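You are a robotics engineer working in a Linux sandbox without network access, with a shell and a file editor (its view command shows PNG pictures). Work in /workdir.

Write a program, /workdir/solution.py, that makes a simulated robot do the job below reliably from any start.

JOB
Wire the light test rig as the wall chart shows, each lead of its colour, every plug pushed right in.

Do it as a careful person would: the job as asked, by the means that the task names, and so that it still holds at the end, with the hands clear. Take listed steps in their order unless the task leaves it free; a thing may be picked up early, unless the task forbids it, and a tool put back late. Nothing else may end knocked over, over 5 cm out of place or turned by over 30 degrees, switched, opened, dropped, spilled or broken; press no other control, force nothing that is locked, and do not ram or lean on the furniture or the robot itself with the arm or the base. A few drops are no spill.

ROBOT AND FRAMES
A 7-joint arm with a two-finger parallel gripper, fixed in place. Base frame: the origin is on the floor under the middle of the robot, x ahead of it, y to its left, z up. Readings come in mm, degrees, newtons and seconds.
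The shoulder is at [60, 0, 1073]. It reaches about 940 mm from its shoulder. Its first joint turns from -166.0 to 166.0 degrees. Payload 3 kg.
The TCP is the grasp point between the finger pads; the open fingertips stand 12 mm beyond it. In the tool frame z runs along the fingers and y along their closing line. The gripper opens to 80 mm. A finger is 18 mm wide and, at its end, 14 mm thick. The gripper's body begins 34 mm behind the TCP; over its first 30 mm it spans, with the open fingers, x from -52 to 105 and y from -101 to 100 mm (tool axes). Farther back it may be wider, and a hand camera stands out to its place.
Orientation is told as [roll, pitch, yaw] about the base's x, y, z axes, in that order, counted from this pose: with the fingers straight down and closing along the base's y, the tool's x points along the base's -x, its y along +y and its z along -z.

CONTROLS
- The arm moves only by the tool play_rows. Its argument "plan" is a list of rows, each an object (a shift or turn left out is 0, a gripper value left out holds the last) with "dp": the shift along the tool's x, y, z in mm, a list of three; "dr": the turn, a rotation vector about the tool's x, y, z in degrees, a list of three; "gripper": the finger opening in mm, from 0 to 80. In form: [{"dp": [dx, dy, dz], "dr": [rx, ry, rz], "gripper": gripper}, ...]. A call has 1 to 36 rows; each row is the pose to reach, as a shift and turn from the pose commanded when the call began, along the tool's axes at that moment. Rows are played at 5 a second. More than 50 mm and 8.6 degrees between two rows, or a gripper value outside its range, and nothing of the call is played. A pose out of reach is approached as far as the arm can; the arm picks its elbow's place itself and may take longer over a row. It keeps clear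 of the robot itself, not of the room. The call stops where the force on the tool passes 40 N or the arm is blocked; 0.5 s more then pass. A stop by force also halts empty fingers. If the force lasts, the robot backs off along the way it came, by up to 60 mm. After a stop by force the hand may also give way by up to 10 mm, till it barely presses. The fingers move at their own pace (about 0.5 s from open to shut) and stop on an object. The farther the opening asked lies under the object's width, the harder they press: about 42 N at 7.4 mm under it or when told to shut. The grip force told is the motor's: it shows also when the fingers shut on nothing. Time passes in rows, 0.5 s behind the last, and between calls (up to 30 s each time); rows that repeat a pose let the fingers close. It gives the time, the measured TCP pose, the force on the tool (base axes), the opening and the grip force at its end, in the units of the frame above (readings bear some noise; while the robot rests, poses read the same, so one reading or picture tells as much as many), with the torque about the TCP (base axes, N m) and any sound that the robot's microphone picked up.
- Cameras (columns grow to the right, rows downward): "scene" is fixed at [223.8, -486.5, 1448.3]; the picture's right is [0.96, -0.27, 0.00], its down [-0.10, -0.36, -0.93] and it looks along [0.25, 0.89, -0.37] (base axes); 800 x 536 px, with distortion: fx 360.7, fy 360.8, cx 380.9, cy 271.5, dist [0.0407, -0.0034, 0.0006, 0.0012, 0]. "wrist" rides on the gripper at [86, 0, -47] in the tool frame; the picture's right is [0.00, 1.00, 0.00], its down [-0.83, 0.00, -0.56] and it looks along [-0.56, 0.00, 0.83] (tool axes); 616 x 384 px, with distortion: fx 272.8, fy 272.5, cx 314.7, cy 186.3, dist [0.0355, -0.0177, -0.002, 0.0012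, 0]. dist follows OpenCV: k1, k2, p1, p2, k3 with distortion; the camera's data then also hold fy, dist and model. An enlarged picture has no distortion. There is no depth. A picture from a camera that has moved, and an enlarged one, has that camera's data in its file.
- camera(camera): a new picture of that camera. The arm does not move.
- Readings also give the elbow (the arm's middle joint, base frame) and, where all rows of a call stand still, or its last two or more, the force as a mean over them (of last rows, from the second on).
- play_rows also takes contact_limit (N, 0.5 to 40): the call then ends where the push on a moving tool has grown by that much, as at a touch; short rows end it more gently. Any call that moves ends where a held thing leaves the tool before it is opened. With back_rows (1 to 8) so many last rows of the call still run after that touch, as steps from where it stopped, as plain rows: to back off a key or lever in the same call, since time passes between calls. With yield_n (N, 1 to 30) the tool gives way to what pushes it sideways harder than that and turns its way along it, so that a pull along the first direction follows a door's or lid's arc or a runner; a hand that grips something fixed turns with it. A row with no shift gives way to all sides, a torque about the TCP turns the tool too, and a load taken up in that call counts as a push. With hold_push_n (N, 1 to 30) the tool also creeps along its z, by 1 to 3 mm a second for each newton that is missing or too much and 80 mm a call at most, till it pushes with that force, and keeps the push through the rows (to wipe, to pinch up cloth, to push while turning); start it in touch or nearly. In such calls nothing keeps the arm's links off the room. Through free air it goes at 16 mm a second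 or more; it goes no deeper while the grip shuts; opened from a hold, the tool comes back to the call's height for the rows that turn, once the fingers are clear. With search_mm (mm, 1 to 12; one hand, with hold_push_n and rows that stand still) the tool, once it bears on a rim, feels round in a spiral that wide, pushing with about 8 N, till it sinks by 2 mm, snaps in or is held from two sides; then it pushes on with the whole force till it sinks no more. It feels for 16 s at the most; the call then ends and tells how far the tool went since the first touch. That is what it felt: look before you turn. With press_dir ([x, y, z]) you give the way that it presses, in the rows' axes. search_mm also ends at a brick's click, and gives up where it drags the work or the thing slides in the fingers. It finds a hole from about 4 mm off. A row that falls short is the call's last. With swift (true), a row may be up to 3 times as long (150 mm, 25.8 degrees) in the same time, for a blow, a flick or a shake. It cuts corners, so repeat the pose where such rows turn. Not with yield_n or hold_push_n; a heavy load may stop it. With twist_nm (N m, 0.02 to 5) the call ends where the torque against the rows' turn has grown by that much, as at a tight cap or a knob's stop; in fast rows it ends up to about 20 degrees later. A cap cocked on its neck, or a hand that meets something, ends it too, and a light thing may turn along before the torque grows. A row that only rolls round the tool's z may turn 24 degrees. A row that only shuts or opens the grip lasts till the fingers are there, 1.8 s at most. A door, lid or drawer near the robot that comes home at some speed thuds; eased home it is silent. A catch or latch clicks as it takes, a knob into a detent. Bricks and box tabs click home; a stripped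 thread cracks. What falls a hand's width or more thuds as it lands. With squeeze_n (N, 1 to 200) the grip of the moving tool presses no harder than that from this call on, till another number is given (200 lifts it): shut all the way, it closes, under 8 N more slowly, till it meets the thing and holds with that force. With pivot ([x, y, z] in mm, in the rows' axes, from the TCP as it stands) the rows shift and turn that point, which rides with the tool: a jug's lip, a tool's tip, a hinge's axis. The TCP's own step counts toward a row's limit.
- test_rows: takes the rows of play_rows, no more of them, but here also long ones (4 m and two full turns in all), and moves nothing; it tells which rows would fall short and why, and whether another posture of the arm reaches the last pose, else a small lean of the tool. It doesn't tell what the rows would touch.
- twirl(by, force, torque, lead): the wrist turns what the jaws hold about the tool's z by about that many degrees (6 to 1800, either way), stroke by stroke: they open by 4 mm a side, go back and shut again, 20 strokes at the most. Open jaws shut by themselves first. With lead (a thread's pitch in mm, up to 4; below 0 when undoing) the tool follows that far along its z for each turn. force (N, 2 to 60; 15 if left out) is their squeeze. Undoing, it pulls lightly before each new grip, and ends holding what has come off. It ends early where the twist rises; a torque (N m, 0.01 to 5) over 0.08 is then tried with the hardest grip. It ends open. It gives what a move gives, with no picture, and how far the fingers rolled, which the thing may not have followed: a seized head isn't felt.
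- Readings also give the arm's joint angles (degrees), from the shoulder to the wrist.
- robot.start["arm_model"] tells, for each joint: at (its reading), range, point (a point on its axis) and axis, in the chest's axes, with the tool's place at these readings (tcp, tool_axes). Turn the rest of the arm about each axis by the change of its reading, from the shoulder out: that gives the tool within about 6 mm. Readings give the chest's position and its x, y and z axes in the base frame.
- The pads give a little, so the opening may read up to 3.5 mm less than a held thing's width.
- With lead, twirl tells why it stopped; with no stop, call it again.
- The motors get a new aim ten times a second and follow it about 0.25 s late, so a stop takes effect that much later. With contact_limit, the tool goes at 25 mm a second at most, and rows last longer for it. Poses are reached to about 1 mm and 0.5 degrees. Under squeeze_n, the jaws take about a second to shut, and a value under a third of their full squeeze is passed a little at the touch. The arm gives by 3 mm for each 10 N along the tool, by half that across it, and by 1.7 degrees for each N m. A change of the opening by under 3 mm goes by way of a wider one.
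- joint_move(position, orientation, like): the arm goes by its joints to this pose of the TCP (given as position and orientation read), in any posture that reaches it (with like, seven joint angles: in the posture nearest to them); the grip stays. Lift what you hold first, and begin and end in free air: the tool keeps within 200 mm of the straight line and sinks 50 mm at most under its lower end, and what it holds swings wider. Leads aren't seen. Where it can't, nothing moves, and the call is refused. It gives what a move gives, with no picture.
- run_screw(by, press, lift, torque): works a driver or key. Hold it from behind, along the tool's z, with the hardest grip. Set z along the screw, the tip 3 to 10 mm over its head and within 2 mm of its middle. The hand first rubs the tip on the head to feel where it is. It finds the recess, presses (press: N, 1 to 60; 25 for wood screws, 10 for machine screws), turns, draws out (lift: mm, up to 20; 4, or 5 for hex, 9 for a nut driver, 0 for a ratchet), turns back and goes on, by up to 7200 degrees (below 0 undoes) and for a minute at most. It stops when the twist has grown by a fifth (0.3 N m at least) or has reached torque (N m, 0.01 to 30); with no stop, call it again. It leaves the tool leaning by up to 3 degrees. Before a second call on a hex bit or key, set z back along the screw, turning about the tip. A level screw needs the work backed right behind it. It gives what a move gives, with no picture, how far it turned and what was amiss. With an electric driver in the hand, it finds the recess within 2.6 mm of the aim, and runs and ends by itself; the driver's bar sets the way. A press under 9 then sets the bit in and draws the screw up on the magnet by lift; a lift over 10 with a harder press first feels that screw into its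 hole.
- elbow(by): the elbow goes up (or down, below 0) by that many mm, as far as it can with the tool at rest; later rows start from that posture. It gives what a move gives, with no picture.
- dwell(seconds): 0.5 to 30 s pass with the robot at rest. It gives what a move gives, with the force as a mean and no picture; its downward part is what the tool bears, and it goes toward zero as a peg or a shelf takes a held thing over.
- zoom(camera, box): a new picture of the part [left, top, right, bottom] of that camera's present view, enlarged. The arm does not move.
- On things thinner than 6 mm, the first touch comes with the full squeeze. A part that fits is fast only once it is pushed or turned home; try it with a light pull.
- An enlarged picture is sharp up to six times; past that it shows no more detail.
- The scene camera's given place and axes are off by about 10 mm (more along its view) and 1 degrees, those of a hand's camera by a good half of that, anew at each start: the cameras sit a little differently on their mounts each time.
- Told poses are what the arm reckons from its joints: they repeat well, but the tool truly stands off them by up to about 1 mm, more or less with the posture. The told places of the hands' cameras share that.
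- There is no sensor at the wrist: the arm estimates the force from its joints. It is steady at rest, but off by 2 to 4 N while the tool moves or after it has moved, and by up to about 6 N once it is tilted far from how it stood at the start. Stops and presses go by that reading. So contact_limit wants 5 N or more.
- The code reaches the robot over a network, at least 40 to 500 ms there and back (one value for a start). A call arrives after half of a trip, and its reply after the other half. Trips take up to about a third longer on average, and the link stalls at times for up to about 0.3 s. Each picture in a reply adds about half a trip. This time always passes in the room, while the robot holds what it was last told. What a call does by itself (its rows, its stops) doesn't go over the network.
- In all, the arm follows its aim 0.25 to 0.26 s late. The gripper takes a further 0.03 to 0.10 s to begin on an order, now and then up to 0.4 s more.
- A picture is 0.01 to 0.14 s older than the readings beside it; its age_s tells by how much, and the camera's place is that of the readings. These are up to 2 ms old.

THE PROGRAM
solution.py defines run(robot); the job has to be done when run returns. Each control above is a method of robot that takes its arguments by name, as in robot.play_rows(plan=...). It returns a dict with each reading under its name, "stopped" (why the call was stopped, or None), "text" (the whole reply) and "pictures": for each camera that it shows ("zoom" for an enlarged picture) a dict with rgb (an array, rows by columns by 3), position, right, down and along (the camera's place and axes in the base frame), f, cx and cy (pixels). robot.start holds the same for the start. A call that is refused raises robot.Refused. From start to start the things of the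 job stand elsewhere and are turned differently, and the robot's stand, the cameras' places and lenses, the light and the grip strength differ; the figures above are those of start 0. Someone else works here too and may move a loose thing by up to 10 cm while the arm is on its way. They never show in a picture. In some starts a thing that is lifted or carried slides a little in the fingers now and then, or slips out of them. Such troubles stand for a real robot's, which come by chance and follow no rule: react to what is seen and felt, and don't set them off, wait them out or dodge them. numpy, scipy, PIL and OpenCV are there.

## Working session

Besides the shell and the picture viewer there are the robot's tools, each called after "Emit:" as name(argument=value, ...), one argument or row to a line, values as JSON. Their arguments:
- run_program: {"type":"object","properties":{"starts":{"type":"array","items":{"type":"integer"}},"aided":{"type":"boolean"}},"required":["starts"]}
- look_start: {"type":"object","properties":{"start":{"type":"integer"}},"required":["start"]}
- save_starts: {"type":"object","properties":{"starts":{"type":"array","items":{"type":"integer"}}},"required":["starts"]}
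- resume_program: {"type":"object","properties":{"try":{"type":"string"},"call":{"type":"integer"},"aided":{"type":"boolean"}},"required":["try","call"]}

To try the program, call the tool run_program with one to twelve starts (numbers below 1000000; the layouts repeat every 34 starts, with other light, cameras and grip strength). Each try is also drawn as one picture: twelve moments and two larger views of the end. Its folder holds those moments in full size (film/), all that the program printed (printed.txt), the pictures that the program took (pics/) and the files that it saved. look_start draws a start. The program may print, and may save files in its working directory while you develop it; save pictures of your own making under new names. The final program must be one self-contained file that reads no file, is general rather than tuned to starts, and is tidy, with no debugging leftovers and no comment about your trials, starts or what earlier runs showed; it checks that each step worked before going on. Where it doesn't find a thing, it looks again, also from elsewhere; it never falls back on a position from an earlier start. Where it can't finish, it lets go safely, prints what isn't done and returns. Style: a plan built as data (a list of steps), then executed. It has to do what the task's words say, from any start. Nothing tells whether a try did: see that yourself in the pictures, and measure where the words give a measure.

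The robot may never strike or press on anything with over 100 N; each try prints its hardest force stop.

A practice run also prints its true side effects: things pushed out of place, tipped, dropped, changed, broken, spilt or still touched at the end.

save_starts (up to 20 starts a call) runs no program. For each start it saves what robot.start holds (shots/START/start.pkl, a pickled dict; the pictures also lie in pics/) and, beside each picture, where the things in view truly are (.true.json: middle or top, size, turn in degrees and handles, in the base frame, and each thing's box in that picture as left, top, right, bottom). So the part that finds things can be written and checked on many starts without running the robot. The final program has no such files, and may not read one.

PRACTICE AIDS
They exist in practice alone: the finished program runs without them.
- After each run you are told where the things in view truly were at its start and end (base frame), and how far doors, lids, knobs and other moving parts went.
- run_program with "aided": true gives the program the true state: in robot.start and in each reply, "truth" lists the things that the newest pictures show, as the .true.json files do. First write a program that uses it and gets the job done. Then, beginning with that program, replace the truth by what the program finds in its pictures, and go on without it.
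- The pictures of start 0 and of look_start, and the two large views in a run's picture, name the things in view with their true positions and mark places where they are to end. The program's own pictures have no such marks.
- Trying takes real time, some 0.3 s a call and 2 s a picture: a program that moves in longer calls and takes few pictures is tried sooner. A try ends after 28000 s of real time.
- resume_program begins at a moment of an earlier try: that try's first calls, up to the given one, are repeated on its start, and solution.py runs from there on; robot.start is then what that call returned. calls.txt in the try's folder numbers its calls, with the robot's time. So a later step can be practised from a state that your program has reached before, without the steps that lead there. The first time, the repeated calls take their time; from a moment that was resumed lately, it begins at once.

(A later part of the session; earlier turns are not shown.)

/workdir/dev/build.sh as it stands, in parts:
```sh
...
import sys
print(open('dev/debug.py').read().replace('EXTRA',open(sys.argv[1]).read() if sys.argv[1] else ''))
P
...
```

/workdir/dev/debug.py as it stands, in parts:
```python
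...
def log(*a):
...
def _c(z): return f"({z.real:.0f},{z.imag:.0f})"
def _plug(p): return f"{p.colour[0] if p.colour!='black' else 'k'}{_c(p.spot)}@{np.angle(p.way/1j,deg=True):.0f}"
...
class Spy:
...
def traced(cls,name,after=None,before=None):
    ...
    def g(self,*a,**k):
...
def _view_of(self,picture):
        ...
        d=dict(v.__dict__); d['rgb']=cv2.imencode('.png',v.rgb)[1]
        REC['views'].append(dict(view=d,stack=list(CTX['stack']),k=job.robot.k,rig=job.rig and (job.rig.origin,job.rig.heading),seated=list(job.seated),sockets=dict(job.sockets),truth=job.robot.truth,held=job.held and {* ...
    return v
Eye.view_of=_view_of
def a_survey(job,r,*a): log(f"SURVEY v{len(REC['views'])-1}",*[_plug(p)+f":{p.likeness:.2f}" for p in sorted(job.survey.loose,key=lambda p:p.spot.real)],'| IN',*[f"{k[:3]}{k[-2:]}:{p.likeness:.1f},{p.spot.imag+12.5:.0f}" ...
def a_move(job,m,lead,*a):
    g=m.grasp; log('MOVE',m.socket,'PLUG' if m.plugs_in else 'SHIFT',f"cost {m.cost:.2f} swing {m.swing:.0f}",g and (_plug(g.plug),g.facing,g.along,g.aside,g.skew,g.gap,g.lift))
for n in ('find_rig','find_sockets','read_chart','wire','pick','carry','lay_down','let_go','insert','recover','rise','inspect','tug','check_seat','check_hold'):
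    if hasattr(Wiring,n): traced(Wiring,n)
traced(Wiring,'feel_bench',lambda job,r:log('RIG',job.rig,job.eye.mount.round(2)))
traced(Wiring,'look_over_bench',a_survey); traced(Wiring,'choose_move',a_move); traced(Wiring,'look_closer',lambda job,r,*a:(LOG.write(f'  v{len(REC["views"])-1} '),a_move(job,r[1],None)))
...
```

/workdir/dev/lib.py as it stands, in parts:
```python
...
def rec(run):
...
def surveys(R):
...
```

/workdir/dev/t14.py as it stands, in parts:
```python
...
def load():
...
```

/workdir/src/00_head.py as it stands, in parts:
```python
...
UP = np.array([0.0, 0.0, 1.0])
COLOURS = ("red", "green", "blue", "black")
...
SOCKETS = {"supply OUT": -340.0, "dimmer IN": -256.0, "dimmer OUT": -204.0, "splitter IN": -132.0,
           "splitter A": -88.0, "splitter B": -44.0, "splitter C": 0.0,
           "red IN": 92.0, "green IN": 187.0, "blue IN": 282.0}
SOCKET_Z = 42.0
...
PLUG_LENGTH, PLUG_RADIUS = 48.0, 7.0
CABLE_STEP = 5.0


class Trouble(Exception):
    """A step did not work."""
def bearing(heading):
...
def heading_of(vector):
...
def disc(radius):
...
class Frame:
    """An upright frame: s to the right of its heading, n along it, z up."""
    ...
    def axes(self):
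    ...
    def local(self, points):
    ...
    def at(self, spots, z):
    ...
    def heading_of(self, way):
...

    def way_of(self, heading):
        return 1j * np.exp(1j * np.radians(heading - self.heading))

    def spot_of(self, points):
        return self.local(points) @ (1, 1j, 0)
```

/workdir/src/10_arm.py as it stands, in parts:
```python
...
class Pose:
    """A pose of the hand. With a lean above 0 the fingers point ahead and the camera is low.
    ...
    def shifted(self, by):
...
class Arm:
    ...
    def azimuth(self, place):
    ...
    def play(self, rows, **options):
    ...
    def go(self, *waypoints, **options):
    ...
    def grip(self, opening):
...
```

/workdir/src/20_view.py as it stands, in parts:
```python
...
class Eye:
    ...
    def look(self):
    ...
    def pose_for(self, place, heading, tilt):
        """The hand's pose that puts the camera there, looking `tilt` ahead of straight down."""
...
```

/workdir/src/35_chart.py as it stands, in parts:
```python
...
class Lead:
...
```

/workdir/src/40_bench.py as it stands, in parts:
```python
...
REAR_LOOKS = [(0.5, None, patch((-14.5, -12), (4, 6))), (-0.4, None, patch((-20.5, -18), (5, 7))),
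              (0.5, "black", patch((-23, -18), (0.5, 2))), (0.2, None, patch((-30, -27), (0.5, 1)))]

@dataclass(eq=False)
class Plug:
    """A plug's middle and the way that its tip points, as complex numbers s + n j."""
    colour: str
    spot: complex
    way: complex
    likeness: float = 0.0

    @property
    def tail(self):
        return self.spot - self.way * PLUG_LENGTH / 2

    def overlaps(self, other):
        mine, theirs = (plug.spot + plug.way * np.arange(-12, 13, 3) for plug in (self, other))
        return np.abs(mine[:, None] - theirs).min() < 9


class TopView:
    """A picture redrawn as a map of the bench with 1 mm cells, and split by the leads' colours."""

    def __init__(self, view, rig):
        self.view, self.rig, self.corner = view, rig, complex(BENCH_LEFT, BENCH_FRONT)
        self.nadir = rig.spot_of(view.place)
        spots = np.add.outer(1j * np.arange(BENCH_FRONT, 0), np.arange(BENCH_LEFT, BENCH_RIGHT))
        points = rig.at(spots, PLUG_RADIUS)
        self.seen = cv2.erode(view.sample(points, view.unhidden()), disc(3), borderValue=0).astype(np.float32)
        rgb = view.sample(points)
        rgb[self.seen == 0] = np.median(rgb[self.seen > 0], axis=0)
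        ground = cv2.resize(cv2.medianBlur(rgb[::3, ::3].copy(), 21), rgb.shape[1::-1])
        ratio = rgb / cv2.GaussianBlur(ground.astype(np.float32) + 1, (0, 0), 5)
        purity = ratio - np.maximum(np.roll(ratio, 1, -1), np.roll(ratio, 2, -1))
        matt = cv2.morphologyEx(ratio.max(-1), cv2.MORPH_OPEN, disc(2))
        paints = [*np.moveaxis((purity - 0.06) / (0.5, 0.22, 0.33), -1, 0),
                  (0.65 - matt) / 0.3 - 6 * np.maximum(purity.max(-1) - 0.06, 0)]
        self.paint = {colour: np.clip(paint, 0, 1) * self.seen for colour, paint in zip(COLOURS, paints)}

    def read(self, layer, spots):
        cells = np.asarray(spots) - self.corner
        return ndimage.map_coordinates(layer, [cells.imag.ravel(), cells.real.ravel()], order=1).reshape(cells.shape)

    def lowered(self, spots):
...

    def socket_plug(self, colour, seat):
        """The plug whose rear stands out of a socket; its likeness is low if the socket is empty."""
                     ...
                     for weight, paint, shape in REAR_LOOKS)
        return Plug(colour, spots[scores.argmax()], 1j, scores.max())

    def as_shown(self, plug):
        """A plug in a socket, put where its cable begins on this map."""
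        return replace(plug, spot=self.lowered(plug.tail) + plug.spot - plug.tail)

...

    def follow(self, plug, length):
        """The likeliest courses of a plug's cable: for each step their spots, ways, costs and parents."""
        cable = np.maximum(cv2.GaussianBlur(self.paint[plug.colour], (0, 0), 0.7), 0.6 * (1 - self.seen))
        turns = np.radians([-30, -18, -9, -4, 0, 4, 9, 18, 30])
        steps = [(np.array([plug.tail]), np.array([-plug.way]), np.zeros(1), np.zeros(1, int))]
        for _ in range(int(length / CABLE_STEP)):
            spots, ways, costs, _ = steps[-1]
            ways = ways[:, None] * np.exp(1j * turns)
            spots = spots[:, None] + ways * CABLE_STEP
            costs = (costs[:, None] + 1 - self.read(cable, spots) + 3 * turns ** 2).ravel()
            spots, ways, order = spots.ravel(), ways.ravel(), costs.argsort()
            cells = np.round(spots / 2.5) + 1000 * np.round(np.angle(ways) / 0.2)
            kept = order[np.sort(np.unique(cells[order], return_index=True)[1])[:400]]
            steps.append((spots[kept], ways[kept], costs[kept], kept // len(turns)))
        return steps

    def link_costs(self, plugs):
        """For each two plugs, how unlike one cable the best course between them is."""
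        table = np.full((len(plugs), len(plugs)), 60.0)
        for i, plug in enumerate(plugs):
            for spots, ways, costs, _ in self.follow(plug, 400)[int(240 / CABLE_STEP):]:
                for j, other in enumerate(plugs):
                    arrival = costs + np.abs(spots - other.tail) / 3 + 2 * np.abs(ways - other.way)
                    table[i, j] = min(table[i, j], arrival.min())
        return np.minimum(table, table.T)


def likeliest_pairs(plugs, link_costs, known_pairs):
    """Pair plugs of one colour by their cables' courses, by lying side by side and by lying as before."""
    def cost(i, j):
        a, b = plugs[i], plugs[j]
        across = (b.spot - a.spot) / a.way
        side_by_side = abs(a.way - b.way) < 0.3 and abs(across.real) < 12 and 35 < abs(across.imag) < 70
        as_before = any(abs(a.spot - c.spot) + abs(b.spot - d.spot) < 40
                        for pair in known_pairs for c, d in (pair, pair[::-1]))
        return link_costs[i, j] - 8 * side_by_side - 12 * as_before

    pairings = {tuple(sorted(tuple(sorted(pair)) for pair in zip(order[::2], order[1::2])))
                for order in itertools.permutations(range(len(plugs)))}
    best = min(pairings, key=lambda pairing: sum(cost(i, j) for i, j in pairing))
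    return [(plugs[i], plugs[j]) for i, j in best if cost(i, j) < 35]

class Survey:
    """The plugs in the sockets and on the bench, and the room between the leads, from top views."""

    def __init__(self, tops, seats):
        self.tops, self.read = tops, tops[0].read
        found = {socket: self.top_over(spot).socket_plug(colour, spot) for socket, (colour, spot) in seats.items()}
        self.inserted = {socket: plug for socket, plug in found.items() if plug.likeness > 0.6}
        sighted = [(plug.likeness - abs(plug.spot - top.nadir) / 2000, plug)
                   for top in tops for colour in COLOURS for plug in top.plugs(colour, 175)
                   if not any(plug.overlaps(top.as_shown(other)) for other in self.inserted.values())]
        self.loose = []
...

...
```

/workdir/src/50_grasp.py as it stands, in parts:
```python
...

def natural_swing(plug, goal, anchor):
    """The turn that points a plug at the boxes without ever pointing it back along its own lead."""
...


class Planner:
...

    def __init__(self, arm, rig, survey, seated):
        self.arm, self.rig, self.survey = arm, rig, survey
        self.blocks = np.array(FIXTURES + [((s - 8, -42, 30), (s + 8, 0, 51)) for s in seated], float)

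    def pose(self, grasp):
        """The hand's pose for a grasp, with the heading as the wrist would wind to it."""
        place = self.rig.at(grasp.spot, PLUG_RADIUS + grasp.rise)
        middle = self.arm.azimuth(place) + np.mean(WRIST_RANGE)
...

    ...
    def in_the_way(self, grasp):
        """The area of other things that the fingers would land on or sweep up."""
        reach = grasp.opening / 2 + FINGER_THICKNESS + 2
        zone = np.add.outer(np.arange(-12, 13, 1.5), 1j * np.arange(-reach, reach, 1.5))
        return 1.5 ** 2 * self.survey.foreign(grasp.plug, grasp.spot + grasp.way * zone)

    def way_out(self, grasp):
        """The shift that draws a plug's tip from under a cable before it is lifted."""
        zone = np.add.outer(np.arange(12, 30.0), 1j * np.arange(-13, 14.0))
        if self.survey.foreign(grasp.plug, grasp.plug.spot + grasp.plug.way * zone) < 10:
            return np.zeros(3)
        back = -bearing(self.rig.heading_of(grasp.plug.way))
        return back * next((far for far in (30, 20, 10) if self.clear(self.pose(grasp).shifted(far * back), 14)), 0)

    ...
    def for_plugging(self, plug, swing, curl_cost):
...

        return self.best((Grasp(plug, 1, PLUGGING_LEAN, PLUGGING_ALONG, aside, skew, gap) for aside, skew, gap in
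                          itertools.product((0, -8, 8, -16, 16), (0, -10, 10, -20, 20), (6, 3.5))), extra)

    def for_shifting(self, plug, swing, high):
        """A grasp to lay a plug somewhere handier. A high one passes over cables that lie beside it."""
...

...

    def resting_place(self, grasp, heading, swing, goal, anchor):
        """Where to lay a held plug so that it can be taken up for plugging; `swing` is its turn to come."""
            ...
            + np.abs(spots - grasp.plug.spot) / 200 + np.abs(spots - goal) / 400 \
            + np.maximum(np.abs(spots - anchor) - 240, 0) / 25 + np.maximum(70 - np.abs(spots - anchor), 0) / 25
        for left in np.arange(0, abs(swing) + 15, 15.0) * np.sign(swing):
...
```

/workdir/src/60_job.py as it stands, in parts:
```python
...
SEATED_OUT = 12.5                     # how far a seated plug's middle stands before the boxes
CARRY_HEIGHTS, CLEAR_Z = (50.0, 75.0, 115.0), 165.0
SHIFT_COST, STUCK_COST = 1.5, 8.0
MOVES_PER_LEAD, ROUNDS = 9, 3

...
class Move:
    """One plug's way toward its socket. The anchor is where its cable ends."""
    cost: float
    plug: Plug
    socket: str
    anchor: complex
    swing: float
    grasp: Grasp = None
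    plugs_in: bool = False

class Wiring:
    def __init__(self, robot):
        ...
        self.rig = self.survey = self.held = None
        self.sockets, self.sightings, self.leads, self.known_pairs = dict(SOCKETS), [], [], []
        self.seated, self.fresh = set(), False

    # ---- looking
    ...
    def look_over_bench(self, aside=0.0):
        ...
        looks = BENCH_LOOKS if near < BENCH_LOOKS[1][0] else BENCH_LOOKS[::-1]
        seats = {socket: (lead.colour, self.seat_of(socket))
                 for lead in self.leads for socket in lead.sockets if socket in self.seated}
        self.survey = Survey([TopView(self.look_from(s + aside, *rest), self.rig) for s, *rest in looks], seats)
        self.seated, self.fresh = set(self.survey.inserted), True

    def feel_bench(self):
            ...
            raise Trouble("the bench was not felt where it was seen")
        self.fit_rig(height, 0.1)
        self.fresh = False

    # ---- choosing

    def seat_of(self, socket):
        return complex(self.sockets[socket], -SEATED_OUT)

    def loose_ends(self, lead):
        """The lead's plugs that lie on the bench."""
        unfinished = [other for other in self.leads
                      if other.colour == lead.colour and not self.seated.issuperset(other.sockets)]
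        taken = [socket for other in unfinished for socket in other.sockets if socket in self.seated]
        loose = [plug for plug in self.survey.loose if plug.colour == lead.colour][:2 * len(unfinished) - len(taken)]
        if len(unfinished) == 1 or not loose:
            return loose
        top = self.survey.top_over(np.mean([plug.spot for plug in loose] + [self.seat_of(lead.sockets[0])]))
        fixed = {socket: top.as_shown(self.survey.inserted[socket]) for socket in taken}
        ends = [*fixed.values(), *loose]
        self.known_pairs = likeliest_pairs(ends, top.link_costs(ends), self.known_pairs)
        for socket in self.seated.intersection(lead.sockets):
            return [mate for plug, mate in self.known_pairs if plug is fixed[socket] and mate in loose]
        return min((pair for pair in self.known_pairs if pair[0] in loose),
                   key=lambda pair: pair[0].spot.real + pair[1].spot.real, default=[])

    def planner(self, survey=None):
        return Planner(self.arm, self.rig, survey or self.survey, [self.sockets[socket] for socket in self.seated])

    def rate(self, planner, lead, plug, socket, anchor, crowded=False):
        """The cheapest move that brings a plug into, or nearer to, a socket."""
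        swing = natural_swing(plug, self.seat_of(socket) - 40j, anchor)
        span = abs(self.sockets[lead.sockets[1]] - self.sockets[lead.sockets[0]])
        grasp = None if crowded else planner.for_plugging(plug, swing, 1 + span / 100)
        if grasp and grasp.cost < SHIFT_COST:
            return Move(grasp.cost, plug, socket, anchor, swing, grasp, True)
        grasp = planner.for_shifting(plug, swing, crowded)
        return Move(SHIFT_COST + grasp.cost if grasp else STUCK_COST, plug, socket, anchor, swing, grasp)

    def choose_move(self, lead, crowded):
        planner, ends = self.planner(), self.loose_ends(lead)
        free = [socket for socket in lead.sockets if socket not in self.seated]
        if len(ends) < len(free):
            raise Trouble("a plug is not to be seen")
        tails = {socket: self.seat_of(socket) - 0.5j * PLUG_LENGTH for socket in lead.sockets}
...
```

View /workdir/tmp/a.png

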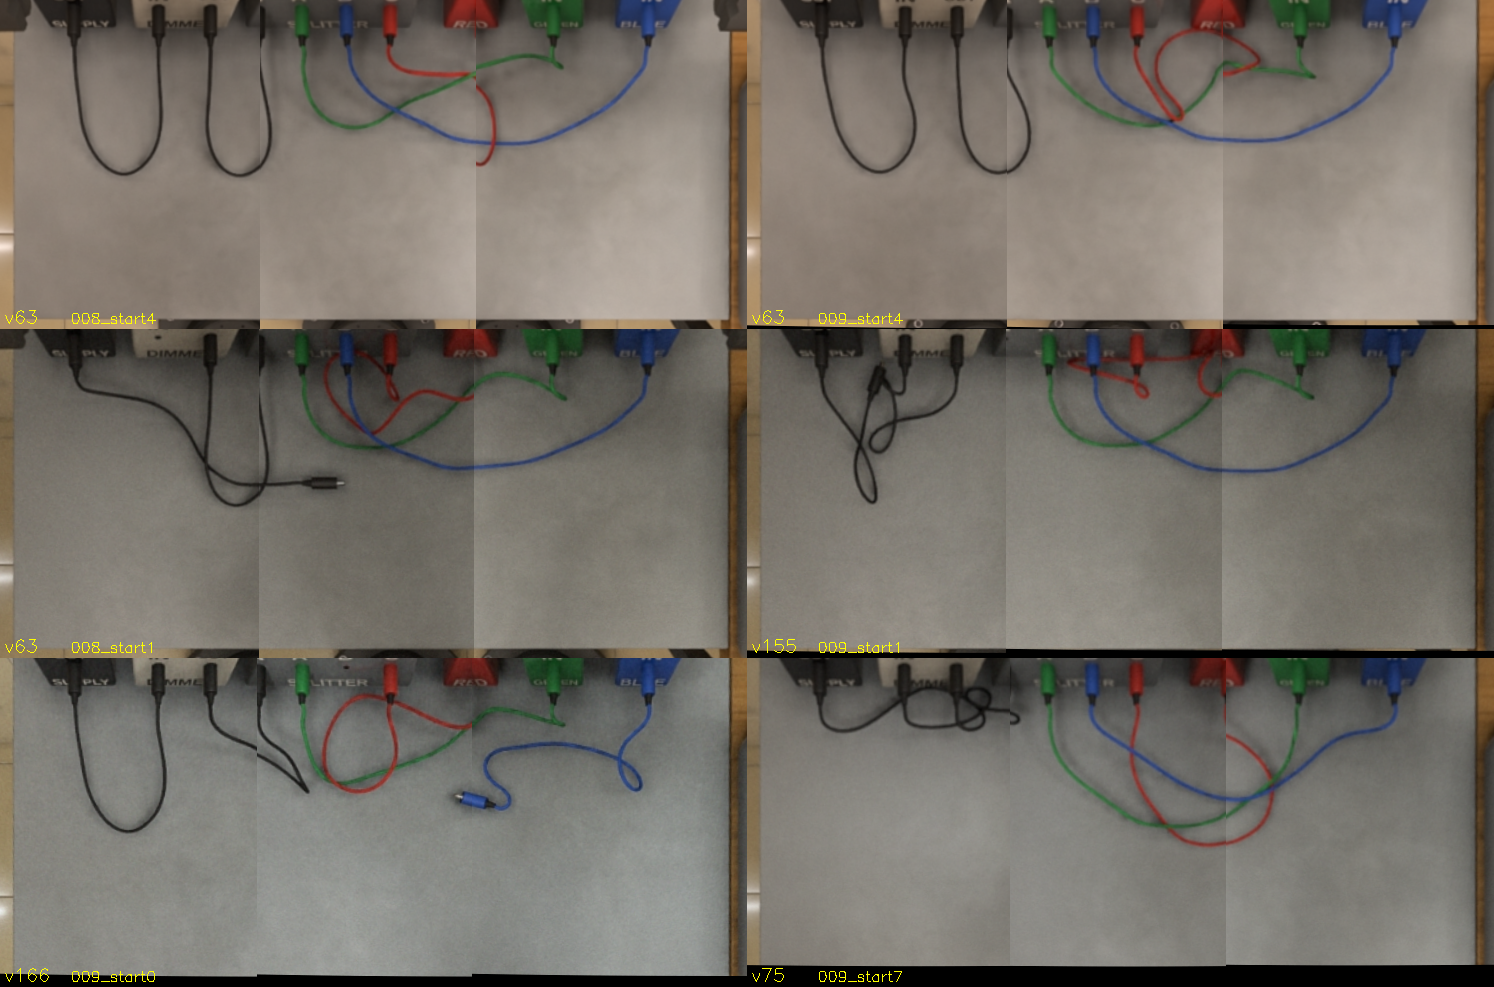

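```bash
cd /workdir && cp -r src tmp/src_009 && python - <<'E'
import re
p='src/40_bench.py'; s=open(p).read()
s=s.replace('''    way: complex
    likeness: float = 0.0
''','''    way: complex
    likeness: float = 0.0
    socket: str = None
''')
s=s.replace('''    def socket_plug(self, colour, seat):''','''    def socket_plug(self, colour, seat, socket):''').replace("1j, scores.max())\n\n    def as_shown","1j, scores.max(), socket)\n\n    def as_shown")
s=s.replace('''        """A plug in a socket, put where its cable begins on this map."""
        return replace(plug, spot=self.lowered(plug.tail) + plug.spot - plug.tail)''','''        """The plug, put where its cable begins on this map."""
        return replace(plug, spot=self.lowered(plug.tail) + plug.spot - plug.tail) if plug.socket else plug''')
a=s.index('    def follow('); b=s.index('class Survey:')
s=s[:a]+'''    def follow(self, plug, length):
        """Step by step, the likeliest courses of a plug's cable, with their last ways and their costs."""
        hidden = np.max([self.seen == 0] + [self.paint[other] > 0.3 for other in COLOURS if other != plug.colour], 0)
        off = np.minimum((ndimage.distance_transform_edt(self.paint[plug.colour] < 0.45) / 3) ** 2,
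                         np.where(cv2.dilate(hidden.astype(np.uint8), disc(2)), 0.4, 1.2)) - 0.6
        turns = np.radians([-160, -45, -32, -22, -15, -9, -4, 0, 4, 9, 15, 22, 32, 45, 160, 180])
        courses, ways = np.array([[self.as_shown(plug).tail]]), np.array([-plug.way])
        bends = costs = np.zeros(1)
        for _ in range(int(length / CABLE_STEP)):
            ways = ways[:, None] * np.exp(1j * turns)
            spots = courses[:, -1:] + ways * CABLE_STEP
            costs = (costs[:, None] + 0.9 + self.read(off, spots) + self.read(off, spots + ways * CABLE_STEP) / 2
                     + np.minimum(2 * turns ** 2 + 4 * (turns - bends[:, None]) ** 2, 4)).ravel()
            spots, ways, order = spots.ravel(), ways.ravel(), costs.argsort()
            cells = np.round(spots / 2.5) + 1000 * np.round(np.angle(ways) / 0.2)
            kept = order[np.sort(np.unique(cells[order], return_index=True)[1])[:600]]
            courses, bends = np.c_[courses[kept // len(turns)], spots[kept]], turns[kept % len(turns)]
            ways, costs = ways[kept], costs[kept]
            yield courses, ways, costs

    def links(self, plugs):
        """For each two plugs, how unlike one cable the best course between them is, and that course."""
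        best = {}
        for plug in plugs:
            due = CABLE_LENGTHS[plug.colour]
            for courses, ways, costs in self.follow(plug, due + 80):
                misfit = max(abs(CABLE_STEP * (courses.shape[1] - 1) - due) - 35, 0) / 8
                for other in plugs:
                    arrival = costs + misfit + np.abs(courses[:, -1] - self.as_shown(other).tail) / 3 \\
                        + 2 * np.abs(ways - other.way)
                    best[frozenset((plug, other))] = min(
                        best.get(frozenset((plug, other)), (np.inf, None)), (arrival.min(), courses[arrival.argmin()]),
                        key=lambda link: link[0])
        return best

    def covered(self, colour, courses):
        """The area of a colour's cable that lies along some courses."""
        along = np.zeros(self.seen.shape, np.uint8)
        for cells in (course - self.corner for course in courses):
            cv2.polylines(along, [np.c_[cells.real, cells.imag].round().astype(np.int32)], False, 1, 9)
        return np.sum((self.paint[colour] > 0.45) * along, dtype=int)


class Twins:
    """Keeps track of which ends belong together where two leads share a colour.

    A guess has a cost, four ends (two of one lead, then two of the other) and for each end a leeway,
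    which tells how readily it may have moved since.
    """
    STILL, DRAGGED = 12.0, 50.0

    def __init__(self):
        self.guesses, self.stirred = [(0.0, (None,) * 4, (self.STILL,) * 4)], True

    def note(self, plug, moved):
        """Take in that the hand puts a plug somewhere else, which may drag its mate along."""
        for k, (cost, ends, leeways) in enumerate(self.guesses):
            for i in (i for i, end in enumerate(ends) if end is plug):
                self.guesses[k] = (cost, ends[:i] + (moved,) + ends[i + 1:],
                                   leeways[:i ^ 1] + (self.DRAGGED,) + leeways[(i ^ 1) + 1:])
                self.stirred = True

    @staticmethod
    def drift(old, new, leeway):
        if old is None or new is None:
            return 0.0
        if new.socket:
            return 50.0 * (new.socket != old.socket)
        return min(abs(new.spot - old.spot) + 25 * abs(new.way - old.way), 150) / leeway

    @staticmethod
    def side_by_side(a, b):
        across = (b.spot - a.spot) / a.way
        return not (a.socket or b.socket) and abs(a.way - b.way) < 0.3 and abs(abs(across.imag) + 1j * across.real - 52) < 12

    def looks(self, pairing, links, top):
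        """How badly a pairing fits the picture."""
        whole = [pair for pair in pairing if None not in pair]
        shown = sum(top.covered(next(iter(pair)).colour, [links[pair][1] for pair in whole]) for pair in whole[:1])
        return sum(min(links[pair][0], 20) - 8 * self.side_by_side(*pair) for pair in whole) - shown / 50

    def pairs(self, ends, top):
        """Sort the ends now seen into two leads."""
        steps = [(sum(map(self.drift, before, order, leeways)), cost, before, order)
                 for order in itertools.permutations((ends + [None] * 4)[:4]) for cost, before, leeways in self.guesses]
        links = top.links(ends) if self.stirred or min(step[0] for step in steps) > 3 else None
        best, looks = {}, {}
        for drift, cost, before, order in sorted(steps, key=lambda step: step[0] + step[1]):
            pairing = frozenset((frozenset(order[:2]), frozenset(order[2:])))
            if pairing not in best:
                best[pairing] = (cost + drift + (self.looks(pairing, links, top) if links else 0),
                                 tuple(new or old for new, old in zip(order, before)), (self.STILL,) * 4)
        self.guesses, self.stirred = sorted(best.values(), key=lambda guess: guess[0]), False
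        likeliest = self.guesses[0][1]
        return [[end for end in pair if end in ends] for pair in (likeliest[:2], likeliest[2:])]


'''.replace("best, looks = {}, {}","best = {}")+s[b:]
s=s.replace('''        found = {socket: self.top_over(spot).socket_plug(colour, spot) for socket, (colour, spot) in seats.items()}
        self.inserted = {socket: plug for socket, plug in found.items() if plug.likeness > 0.6}
''','''        found = [self.top_over(seat.spot).socket_plug(seat.colour, seat.spot, seat.socket) for seat in seats]
        self.inserted = [plug for plug in found if plug.likeness > 0.6]
''').replace("for other in self.inserted.values())","for other in self.inserted)")
s=s.replace('''    def socket_plug(self, colour, seat, socket):
        """The plug whose rear stands out of a socket; its likeness is low if the socket is empty."""
        spots = seat + np.add.outer(np.arange(-2, 2.1, 1.0), 1j * np.arange(-11, 5, 0.5)).ravel()
        scores = sum(weight * self.read(self.paint[paint or colour], self.lowered(spots[:, None] + 1j * shape)).mean(1)
                     for weight, paint, shape in REAR_LOOKS)
        return Plug(colour, spots[scores.argmax()], 1j, scores.max(), socket)
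''','''    def socket_plug(self, due):
        """A plug that is due in a socket, as its rear shows; its likeness is low if the socket is empty."""
        spots = due.spot + np.add.outer(np.arange(-2, 2.1, 1.0), 1j * np.arange(-11, 5, 0.5)).ravel()
        scores = sum(weight * self.read(self.paint[paint or due.colour], self.lowered(spots[:, None] + 1j * shape))
                     .mean(1) for weight, paint, shape in REAR_LOOKS)
        return replace(due, spot=spots[scores.argmax()], likeness=scores.max())
''').replace("socket_plug(seat.colour, seat.spot, seat.socket) for seat in seats","socket_plug(due) for due in seats").replace("self.top_over(seat.spot)","self.top_over(due.spot)")
open(p,'w').write(s)

p='src/00_head.py'; s=open(p).read()
s=s.replace("CABLE_STEP = 5.0\n",'CABLE_LENGTHS = {"red": 405.0, "green": 405.0, "blue": 405.0, "black": 315.0}\nCABLE_STEP = 5.0\n')
s=s.replace('''    def way_of(self, heading):
        return 1j * np.exp(1j * np.radians(heading - self.heading))

''','')
open(p,'w').write(s)

p='src/50_grasp.py'; s=open(p).read()
a=s.index('@dataclass\nclass Grasp'); b=s.index('def natural_swing')
s=s[:a]+'''@dataclass
class Grasp:
    """How the hand is put on a plug. Facing 1 has the camera over the cable, -1 over the tip.

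    `along` is the place gripped, in the plug's own plane; behind its tail that is a piece of its cable,
    which runs the way `bend`.
    """
    plug: Plug
    facing: int
    lean: float
    along: complex
    aside: float = 0.0
    skew: float = 0.0
    gap: float = 6.0
    bend: complex = 1.0
    lift: float = 0.7
    cost: float = 0.0

    @property
    def on_cable(self):
        return abs(self.along) > PLUG_LENGTH / 2

    @property
    def piece(self):
        """What comes between the fingers."""
        if not self.on_cable:
            return self.plug
        return Plug(self.plug.colour, self.plug.spot + self.plug.way * self.along, self.plug.way * self.bend)

    @property
    def opening(self):
        skew, radius = np.radians(abs(self.skew)), 3.0 if self.on_cable else PLUG_RADIUS
        return 2 * radius / np.cos(skew) + FINGER_WIDTH * np.tan(skew) + 2 * (self.gap + abs(self.aside))

    @property
    def height(self):
        """The TCP's height over the bench."""
        lean = np.radians(abs(self.lean))
        over_axis = FINGER_REACH * np.cos(lean) + FINGER_WIDTH / 2 * np.sin(lean) + self.lift - PLUG_RADIUS
        return over_axis + (SOCKET_Z if self.plug.socket else PLUG_RADIUS)

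    @property
    def way(self):
        return self.piece.way * self.facing * np.exp(1j * np.radians(self.skew))

    @property
    def spot(self):
        return self.plug.spot + self.plug.way * self.along + 1j * self.way * self.aside

    def holding(self, plug):
        """The same hold once the fingers have lined the plug up, with the plug somewhere else."""
        return replace(self, plug=plug, aside=0.0, skew=0.0, gap=5.0)


'''+s[b:]
s=s.replace('''    def __init__(self, arm, rig, survey, seated):
        self.arm, self.rig, self.survey = arm, rig, survey
        self.blocks = np.array(FIXTURES + [((s - 8, -42, 30), (s + 8, 0, 51)) for s in seated], float)
''','''    def __init__(self, arm, rig, survey, inserted):
        self.arm, self.rig, self.survey = arm, rig, survey
        self.blocks = np.array(FIXTURES + [((plug.spot.real - 8, -42, 30), (plug.spot.real + 8, 0, 51))
                                           for plug in inserted], float)
''')
s=s.replace("self.rig.at(grasp.spot, PLUG_RADIUS + grasp.rise)","self.rig.at(grasp.spot, grasp.height)")
s=s.replace('''        reach = grasp.opening / 2 + FINGER_THICKNESS + 2
''','''        reach = grasp.opening / 2 + FINGER_THICKNESS + 1
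''').replace("self.survey.foreign(grasp.plug, grasp.spot + grasp.way * zone)","self.survey.foreign(grasp.piece, grasp.spot + grasp.way * zone)")
s=s.replace('''        """The shift that draws a plug's tip from under a cable before it is lifted."""
''','''        """The shift that draws a plug's tip from its socket, or from under a cable, before it is lifted."""
        back = -bearing(self.rig.heading_of(grasp.plug.way))
        if grasp.plug.socket:
            return 40 * back
''').replace('''            return np.zeros(3)
        back = -bearing(self.rig.heading_of(grasp.plug.way))
''','''            return np.zeros(3)
''')
s=s.replace("(0, -10, 10, -20, 20), (6, 3.5))), extra)","(0, -10, 10, -20, 20), (6, 3))), extra)")
a=s.index('    def for_shifting'); b=s.index('    def resting_place')
s=s[:a]+'''    def for_shifting(self, plug, swing, by_cable):
        """A grasp, on the plug or on its cable, to lay the plug somewhere handier."""
        def extra(grasp):
            pose = self.pose(grasp)
            end = pose.heading + swing - self.arm.azimuth(pose.place)
            short = max(WRIST_RANGE[0] - end, end - WRIST_RANGE[1], 0)
            return self.in_the_way(grasp) / 7 + (1 + abs(grasp.along) / 80 if grasp.on_cable else abs(grasp.along) / 30) \\
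                + max(short - 75, 0) / 20

        *_, (courses, _, _) = self.survey.top_over(plug.spot).follow(plug, 130)
        course = (courses[0] - plug.spot) / plug.way
        grasps = [Grasp(plug, facing, 0.0, course[i], 0, skew, 4.0, np.exp(1j * np.angle(course[i - 1] - course[i + 1])))
                  for facing, i, skew in itertools.product((1, -1), range(3, len(course) - 3, 2), (0, -25, 25, -50, 50))
                  if abs(course[i]) > 36]
        if not by_cable:
            grasps += [Grasp(plug, facing, 0.0, along, aside, skew, 4.5) for facing, along, aside, skew in
                       itertools.product((1, -1), (0, -7, 7, 14), (0, -14, 14, -27, 27), (0, -15, 15, -30, 30))]
        return self.best(grasps, extra)

'''+s[b:]
s=s.replace('''+ np.abs(spots - grasp.plug.spot) / 200 + np.abs(spots - goal) / 400 \\''','''+ np.abs(spots - grasp.plug.spot) / 200 + np.abs(spots - goal) / 400 + np.maximum(-200 - spots.imag, 0) / 50 \\''')
s=s.replace("np.maximum(np.abs(spots - anchor) - 240, 0) / 25 + np.maximum(70 - np.abs(spots - anchor), 0) / 25","np.maximum(np.abs(spots - anchor) - CABLE_LENGTHS[grasp.plug.colour] + 100, 0) / 15 \\\n            + np.maximum(70 - np.abs(spots - anchor), 0) / 25")
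open(p,'w').write(s)

p='src/60_job.py'; s=open(p).read()
a=s.index('    # ---- choosing')
head=s[:a]
head=head.replace("CARRY_HEIGHTS, CLEAR_Z = (50.0, 75.0, 115.0), 165.0\nSHIFT_COST, STUCK_COST = 1.5, 8.0\nMOVES_PER_LEAD, ROUNDS = 9, 3","CARRY_Z, CLEAR_Z = 115.0, 165.0\nSHIFT_COST, STUCK_COST = 1.5, 40.0\nMOVES_PER_LEAD, ROUNDS = 8, 3")
head=head.replace('''        self.sockets, self.sightings, self.leads, self.known_pairs = dict(SOCKETS), [], [], []
        self.seated, self.fresh = set(), False
''','''        self.sockets, self.sightings, self.leads, self.twins = dict(SOCKETS), [], [], Twins()
        self.ends, self.filled, self.fresh = {}, set(), False
''')
head=head.replace('''        seats = {socket: (lead.colour, self.seat_of(socket))
                 for lead in self.leads for socket in lead.sockets if socket in self.seated}
''','''        seats = [self.seated(lead.colour, socket) for lead in self.leads for socket in lead.sockets
                 if socket in self.filled]
''').replace('''        self.seated, self.fresh = set(self.survey.inserted), True
''','''        for colour in {lead.colour for lead in self.leads}:
            self.sort_ends([lead for lead in self.leads if lead.colour == colour])
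        self.fresh = True

    def sort_ends(self, leads):
        """Share the plugs of one colour out among the chart's leads of that colour."""
        ends = [plug for plug in self.survey.inserted + self.survey.loose
                if plug.colour == leads[0].colour][:2 * len(leads)]
        groups = [ends] * len(leads)
        if len(leads) == 2 and ends:
            groups = self.twins.pairs(ends, self.survey.top_over(np.mean([end.spot for end in ends])))
            groups.sort(key=lambda group: sum(end.spot.real / len(group) for end in group))
        shares = [dict(zip(leads, order)) for order in itertools.permutations(groups)]
        self.ends.update(min(shares, key=lambda share: sum(end.socket not in (None, *lead.sockets)
                                                           for lead in leads for end in share[lead])))
''')
head=head.replace('''        self.fit_rig(height, 0.1)
        self.fresh = False
''','''        self.fit_rig(height, 0.1)
        self.look_over_bench()
''')
body='''    # ---- choosing

    def seated(self, colour, socket):
        """A plug as it stands when pushed right into a socket."""
        return Plug(colour, complex(self.sockets[socket], -SEATED_OUT), 1j, socket=socket)

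    def is_home(self, lead, plug):
        return plug.socket in lead.sockets and plug.spot.imag > -SEATED_OUT - 4

    def is_wired(self, lead):
        return sum(self.is_home(lead, plug) for plug in self.ends[lead]) == 2

    def handiest_order(self):
        """The order in which the wired leads are least likely to lie on plugs that are still to be taken."""
        def threat(lead, later):
            tails = np.array([self.seated(lead.colour, socket).tail for socket in lead.sockets])
            return sum(np.clip((CABLE_LENGTHS[lead.colour] + 60 - np.abs(plug.spot - tails).sum()) / 100, 0, 1)
                       for plug in self.ends[later])

        return min(itertools.permutations(self.leads),
                   key=lambda order: sum(threat(*pair) for pair in itertools.combinations(order, 2)))

    def planner(self, survey=None):
        return Planner(self.arm, self.rig, survey or self.survey, self.survey.inserted)

    def rate(self, planner, move, shifts, crowded):
        """Settle a move's grasp. The more often the lead has been shifted, the tighter a grasp may be."""
        swing = natural_swing(move.plug, move.goal.spot - 40j, move.anchor)
        shift_cost = SHIFT_COST * (1 + shifts)
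        direct = None if crowded else planner.for_plugging(move.plug, swing, 1 + move.span / 100)
        options = [(STUCK_COST, None, False)] + [(direct.cost, direct, True)] * bool(direct) if direct else [(STUCK_COST, None, False)]
        if not direct or direct.cost > shift_cost:
            shift = planner.for_shifting(move.plug, swing, crowded)
            options += [(shift_cost + shift.cost, shift, False)] if shift else []
        cost, grasp, plugs_in = min(options, key=lambda option: option[0])
        return replace(move, cost=cost, swing=swing, grasp=grasp, plugs_in=plugs_in)

    def choose_move(self, lead, shifts, crowded):
        """The next move: a plug that sits amiss comes out first, then the lead's plugs go toward their sockets."""
        for other in self.leads:
            for plug in self.ends[other]:
                if plug.socket and not self.is_home(other, plug):
                    plug.spot = complex(self.sockets[plug.socket], min(plug.spot.imag, -SEATED_OUT))
                    return Move(plug, plug, plug.tail, grasp=Grasp(plug, 1, PLUGGING_LEAN, PLUGGING_ALONG, gap=4.0))
        planner, ends, options = self.planner(), self.ends[lead], []
        goals = [self.seated(lead.colour, socket) for socket in lead.sockets]
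        span = abs(goals[1].spot - goals[0].spot)
        for plug, (goal, other) in itertools.product(ends, itertools.permutations(goals)):
            mate = next((end for end in ends if end is not plug), other)
            if plug.socket or mate.socket == goal.socket:
                continue
            move, later = self.rate(planner, Move(plug, goal, mate.tail, span), shifts, crowded), 0.6
            stretch = abs(mate.tail - goal.tail)
            if not mate.socket and stretch < CABLE_LENGTHS[lead.colour] - 50:
                later = min(self.rate(planner, Move(mate, other, goal.tail, span), 0, False).cost, 5)
            options.append((move.cost + 0.8 * later + stretch / 2000, move))
        if not options:
            raise Trouble("a plug is not to be seen")
        return min(options, key=lambda option: option[0])[1]

    def look_closer(self, move, shifts, crowded):
        """Look at the plug from right above, with the wrist already wound, and settle the move."""
        plug, heading = move.plug, self.planner().pose(move.grasp).heading
        self.arm.go(self.eye.pose_for(self.rig.at(move.grasp.piece.spot - 18 * move.grasp.way, 225), heading, 26),
                    opening=70)
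        top = TopView(self.eye.look(), self.rig)
        seen = top.fit(plug.colour, plug.spot)
        if seen.likeness < 0.85 or abs(seen.spot - plug.spot) > 12 or abs(seen.way - plug.way) > 0.4:
            raise Trouble("the plug no longer lies where it was seen")
        plug.spot, plug.way = seen.spot, seen.way
        planner = self.planner(Survey([top], []))
        return planner, self.rate(planner, move, shifts, crowded)

    # ---- handling

    def rise(self):
        """Take the hand up from whatever it is near."""
        _, n, z = self.rig.local(self.arm.pose.place)
        if z < CLEAR_Z - 5:
            back = -self.rig.axes[1] * np.clip(n + 50, 0, 30)
            self.arm.go(self.arm.pose.shifted(back + 45 * UP), self.arm.pose.shifted(back + (CLEAR_Z - z) * UP))

    def pick(self, planner, grasp):
        """Grip a plug or its cable and raise it a little. Fingers that meet a cable stay just above it."""
        pose = planner.pose(grasp)
        self.arm.go(pose.shifted(130 * UP), pose.shifted(24 * UP), opening=grasp.opening, step=30)
        self.arm.move(pose, step=3, contact_limit=7)
        short = self.arm.pose.place[2] - pose.place[2]
        if short > 1.5:
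            if short > 4 or grasp.on_cable:
                raise Crowded("a finger came down on something")
            grasp, pose = replace(grasp, lift=grasp.lift + short + 0.5), pose.shifted((short + 0.5) * UP)
            self.arm.go(pose)
        width, (least, most) = self.arm.grip(0), CABLE_WIDTHS if grasp.on_cable else PLUG_WIDTHS
        if not least < width < most:
            self.arm.grip(grasp.opening)
            raise Trouble("the fingers closed on nothing") if width < 1 else Crowded("the fingers closed on something else")
        self.held, out = grasp, planner.way_out(grasp)
        start = pose if grasp.plug.socket else pose.shifted(2 * UP)
        self.arm.go(start, start.shifted(out), start.shifted(out + 30 * UP), step=5 if grasp.plug.socket else 12)

    def carry(self, goal, move):
        """Turn the held plug over the open bench, with slack in its cable, and bring it over a pose."""
        def within_reach(spot):
            reach = max(CABLE_LENGTHS[move.plug.colour] - 100, abs(there - move.anchor))
            return move.anchor + (spot - move.anchor) * min(1, reach / abs(spot - move.anchor))

        start = self.arm.pose
        here, there = (self.rig.spot_of(pose.place) for pose in (start, goal))
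        middle = within_reach(complex((here + there).real / 2, min((here + there).imag / 2, -170)))
        self.arm.go(replace(start, place=self.rig.at(within_reach(here), CARRY_Z)),
                    Pose(self.rig.at(middle, CARRY_Z), start.heading + 0.7 * (goal.heading - start.heading), goal.lean),
                    replace(goal, place=self.rig.at(there, CARRY_Z)), step=25)
        if not self.held.on_cable and self.arm.width < PLUG_WIDTHS[0]:
            raise Trouble("the plug slipped in the fingers")

    def lay_down(self, move):
        planner, grasp = self.planner(), self.held
        swing = move.swing - (self.arm.pose.heading - planner.pose(grasp).heading) - grasp.skew
        laid = planner.resting_place(grasp, self.arm.pose.heading, swing, move.goal.spot, move.anchor) or grasp
        pose = planner.pose(laid)
        self.twins.note(move.plug, laid.plug)
        self.carry(pose, move)
        self.arm.go(pose.shifted(20 * UP), step=25)
        self.arm.move(pose.shifted(0.5 * UP), step=3, contact_limit=7)
        self.let_go()

    def let_go(self):
        self.arm.grip(2 * PLUG_RADIUS + 10)
        self.held = None
        self.rise()

    def insert(self, move):
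        inward, home = self.rig.axes[1], self.planner().pose(self.held.holding(move.goal))
        self.carry(home.shifted(-65 * inward), move)
        self.arm.go(home.shifted(-35 * inward + 20 * UP), home.shifted(-22 * inward), step=15)
        self.arm.move(home.shifted(4 * inward), step=2.5, contact_limit=6)
        heard = self.arm.reply.get("heard", "")
        reply = self.arm.play([{}] * 10, hold_push_n=20, search_mm=5, press_dir=(self.arm.axes.T @ inward).tolist())
        if "snap" not in heard + reply.get("heard", ""):
            self.arm.go(home.shifted(-45 * inward), step=10)
            raise Trouble("the plug did not snap in")
        self.filled.add(move.goal.socket)
        self.twins.note(move.plug, move.goal)
        self.let_go()

    def wire(self, lead):
        """Move the lead's plugs until both are seen in their sockets."""
        shifts, trouble = 0, None
        for count in range(MOVES_PER_LEAD + 1):
            move, crowded = None, isinstance(trouble, Crowded)
            try:
                if not self.fresh:
                    self.look_over_bench(aside=(35, 0, -35)[count % 3] if trouble else 0)
                if self.is_wired(lead) or count == MOVES_PER_LEAD:
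                    break
                self.fresh = False
                planner, move = self.planner(), self.choose_move(lead, shifts, crowded)
                if move.grasp and not move.plug.socket:
                    planner, move = self.look_closer(move, shifts, crowded)
                if not move.grasp:
                    raise Trouble("the hand has no room at the plug")
                self.pick(planner, move.grasp)
                self.insert(move) if move.plugs_in else self.lay_down(move)
                shifts, trouble = 0 if move.plugs_in else shifts + 1, None
            except Trouble as error:
                trouble = error
                print(f"{lead}: {error}; looking again")
                self.recover(move)

    def recover(self, move):
        if self.held and self.arm.width > 2:
            try:
                return self.lay_down(move)
            except Trouble:
                pass
        if self.held:
            self.twins.note(move.plug, None)
        self.let_go() if self.held else self.rise()


def run(robot):
    job = Wiring(robot)
    job.find_rig()
    job.find_sockets()
    job.read_chart()
    job.feel_bench()
    for lead in job.handiest_order() * ROUNDS:
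        job.wire(lead)
    print("not done:", [str(lead) for lead in job.leads if not job.is_wired(lead)])
    return job
'''
body=body.replace("options = [(STUCK_COST, None, False)] + [(direct.cost, direct, True)] * bool(direct) if direct else [(STUCK_COST, None, False)]","options = [(direct.cost, direct, True) if direct else (STUCK_COST, None, False)]")
head=head.replace('''    """One plug's way toward its socket. The anchor is where its cable ends."""
    cost: float
    plug: Plug
    socket: str
    anchor: complex
    swing: float
    grasp: Grasp = None
''','''    """One plug's way toward its goal. Its cable ends at the anchor; its lead's sockets lie `span` apart."""
    plug: Plug
    goal: Plug
    anchor: complex
    span: float = 0.0
    swing: float = 0.0
    cost: float = 0.0
    grasp: Grasp = None
''').replace("CARRY_Z, CLEAR_Z","PLUG_WIDTHS, CABLE_WIDTHS = (11.0, 14.2), (0.8, 6.0)\nCARRY_Z, CLEAR_Z")
open(p,'w').write(head+body)

p='dev/debug.py'; s=open(p).read()
s=s.replace("seated=list(job.seated)","seated=list(job.filled)")
s=s.replace("""*[f"{k[:3]}{k[-2:]}:{p.likeness:.1f},{p.spot.imag+12.5:.0f}" for k,p in job.survey.inserted.items()])""","""*[f"{p.socket[:3]}{p.socket[-2:]}:{p.likeness:.1f},{p.spot.imag+12.5:.0f}" for p in job.survey.inserted],'| TW',*[round(g[0]-job.twins.guesses[0][0]) for g in job.twins.guesses[1:]],_check(job))""")
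s=s.replace("def a_survey","""def _check(job):
    T=[t for t in job.robot.truth or [] if 'black' in t['name']]
    return ''
def a_survey""")
s=s.replace("log('MOVE',m.socket,","log('MOVE',m.goal.socket,").replace("(_plug(g.plug),g.facing,g.along,g.aside,g.skew,g.gap,g.lift))","f'{_plug(g.plug)} f{g.facing} {_c(complex(g.along))} a{g.aside} k{g.skew} g{g.gap}')")
s=s.replace("traced(Wiring,'feel_bench'","traced(Wiring,'handiest_order',lambda job,r:log('NOTE order',[l.sockets[1] for l in r]))\ntraced(Wiring,'feel_bench'")
open(p,'w').write(s)
E
cat > dev/t15.py <<'E'
exec(open('/workdir/dev/lib.py').read())
import time
# replay the surveys of a run through the tracker and the planner
class R_: pass
for run in sys.argv[1:]:
    r=rec(run); rb=R_(); rb.start=pickle.load(open('shots/1/start.pkl','rb'))
    job=Wiring(rb); job.rig=Frame(*r['rig']); job.sockets=r['sockets']
    job.leads=[Lead('black',('supply OUT','dimmer IN')),Lead('black',('dimmer OUT','splitter IN')),Lead('red',('splitter C','red IN')),Lead('green',('splitter A','green IN')),Lead('blue',('splitter B','blue IN'))]
    for n,i in enumerate(surveys(r)[1:9]):
        xs=r['views'][i-2:i+1]; it=iter(xs); job.look_from=lambda *a:next(it)['v']; job.filled|=set(xs[0]['seated']); job.twins.stirred=True
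        t=time.time(); job.look_over_bench(); t1=time.time()-t
        if n==0: print(run,[l.sockets[1] for l in job.handiest_order()])
        lead=next(l for l in job.leads if not job.is_wired(l)); t=time.time()
        try: m=job.choose_move(lead,0,False); g=m.grasp; mv=f"{m.goal.socket} {m.plugs_in} {m.cost:.1f} {np.round(m.plug.spot)} {g and np.round(g.along)}"
        except Trouble as e: mv=e
        print(i,[[p.socket or np.round(p.spot).item() for p in job.ends[l]] for l in job.leads[:2]],[round(g[0]-job.twins.guesses[0][0]) for g in job.twins.guesses[1:]],mv,f"{t1:.1f}s {time.time()-t:.1f}s")
E
python dev/t15.py 009_start7 009_start1 009_start0
```

```text
009_start7 ['dimmer IN', 'splitter IN', 'green IN', 'red IN', 'blue IN']
13 [[(-366-190j), (-314-191j)], [(-236-233j), (-277-264j)]] [21, 26] dimmer IN False 2.0 (-366-190j) 14 1.2s 0.8s
17 [[(-357-254j), (-306-205j)], [(-269-219j), (-278-263j)]] [13, 37] dimmer IN True 0.0 (-357-254j) -6.0 1.0s 0.4s
22 [['dimmer IN', (-321-180j)], [(-246-250j), (-278-263j)]] [13, 24] supply OUT True 0.0 (-321-180j) -6.0 1.1s 0.0s
26 [['dimmer IN', (-266-161j)], [(-226-202j), (-281-268j)]] [18, 26] supply OUT False 2.7 (-266-161j) 14 1.0s 0.1s
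31 [[(-229-204j), 'supply OUT'], ['dimmer IN', (-269-160j)]] [16, 33] dimmer IN False 0.0 (-256-12j) -6.0 1.0s 0.0s
36 [[(-228-204j), 'supply OUT'], ['dimmer IN', 'splitter IN']] [27, 43] dimmer IN False 0.0 (-256-12j) -6.0 1.0s 0.0s
41 [['dimmer OUT', 'supply OUT'], ['dimmer IN', 'splitter IN']] [21, 38] dimmer OUT False 0.0 (-204-14j) -6.0 1.0s 0.0s
46 [['dimmer OUT', 'supply OUT'], ['dimmer IN', 'splitter IN']] [12, 30] dimmer OUT False 0.0 (-204-14j) -6.0 1.0s 0.0s
009_start1 ['green IN', 'red IN', 'splitter IN', 'dimmer IN', 'blue IN']
13 [[(-295-241j), (-346-243j)], [(-241-131j), (-195-155j)]] [49, 57] dimmer IN True 0.0 (-346-243j) -6.0 1.2s 0.4s
18 [[(-275-243j), 'dimmer IN'], [(-240-132j), (-194-156j)]] [40, 54] supply OUT True 0.0 (-275-243j) -6.0 1.0s 0.0s
23 [['supply OUT', 'dimmer IN'], [(-244-137j), (-195-155j)]] [64, 69] splitter IN True 0.3 (-244-137j) -6.0 1.0s 0.4s
27 [['supply OUT', (-193-223j)], [(-230-199j), (-216-178j)]] [8, 9] dimmer IN False 1.6 (-193-223j) 0 1.0s 0.1s
31 [['supply OUT', (-300-26j)], [(-256-176j), (-207-119j)]] [6, 10] dimmer IN False 3.5 (-300-26j) (-68-8j) 1.1s 0.2s
36 [['supply OUT', (-268-162j)], [(-300-24j), 'dimmer OUT']] [4, 8] dimmer IN False 3.1 (-268-162j) (-39-0j) 1.0s 0.1s
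39 [['supply OUT', (-267-162j)], [(-299-26j), 'dimmer OUT']] [11, 14] dimmer IN False 3.1 (-267-162j) (-39-0j) 1.0s 0.1s
42 [['supply OUT', (-268-163j)], [(-299-26j), 'dimmer OUT']] [8, 27] dimmer IN False 2.5 (-268-163j) 14 1.0s 0.1s
009_start0 ['dimmer IN', 'green IN', 'blue IN', 'red IN', 'splitter IN']
13 [[(-350-191j), (-299-199j)], [(-91-259j), (-140-275j)]] [51, 71] dimmer IN True 0.0 (-350-191j) -6.0 1.0s 0.4s
18 [['dimmer IN', (-295-209j)], [(-91-259j), (-140-275j)]] [22, 24] supply OUT True 0.0 (-295-209j) -6.0 1.0s 0.0s
23 [['dimmer IN', 'supply OUT'], [(-90-259j), (-140-275j)]] [68, 74] splitter IN True 0.0 (-140-275j) -6.0 1.0s 0.4s
28 [['dimmer IN', 'supply OUT'], [(-76-247j), 'splitter IN']] [80, 93] dimmer OUT True 0.0 (-76-247j) -6.0 1.0s 0.0s
33 [['dimmer IN', 'supply OUT'], ['dimmer OUT', 'splitter IN']] [64, 76] red IN False 1.6 (-92-186j) 0 1.0s 0.6s
37 [['dimmer IN', 'supply OUT'], ['dimmer OUT', 'splitter IN']] [87, 112] splitter C True 0.0 (4-163j) -6.0 1.0s 0.4s
42 [['dimmer IN', 'supply OUT'], ['dimmer OUT', 'splitter IN']] [113, 147] red IN True 0.7 (-41-170j) -6.0 1.1s 0.0s
47 [['dimmer IN', 'supply OUT'], ['dimmer OUT', 'splitter IN']] [127, 142] green IN False 1.6 (127-131j) 0 1.0s 0.9s
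```

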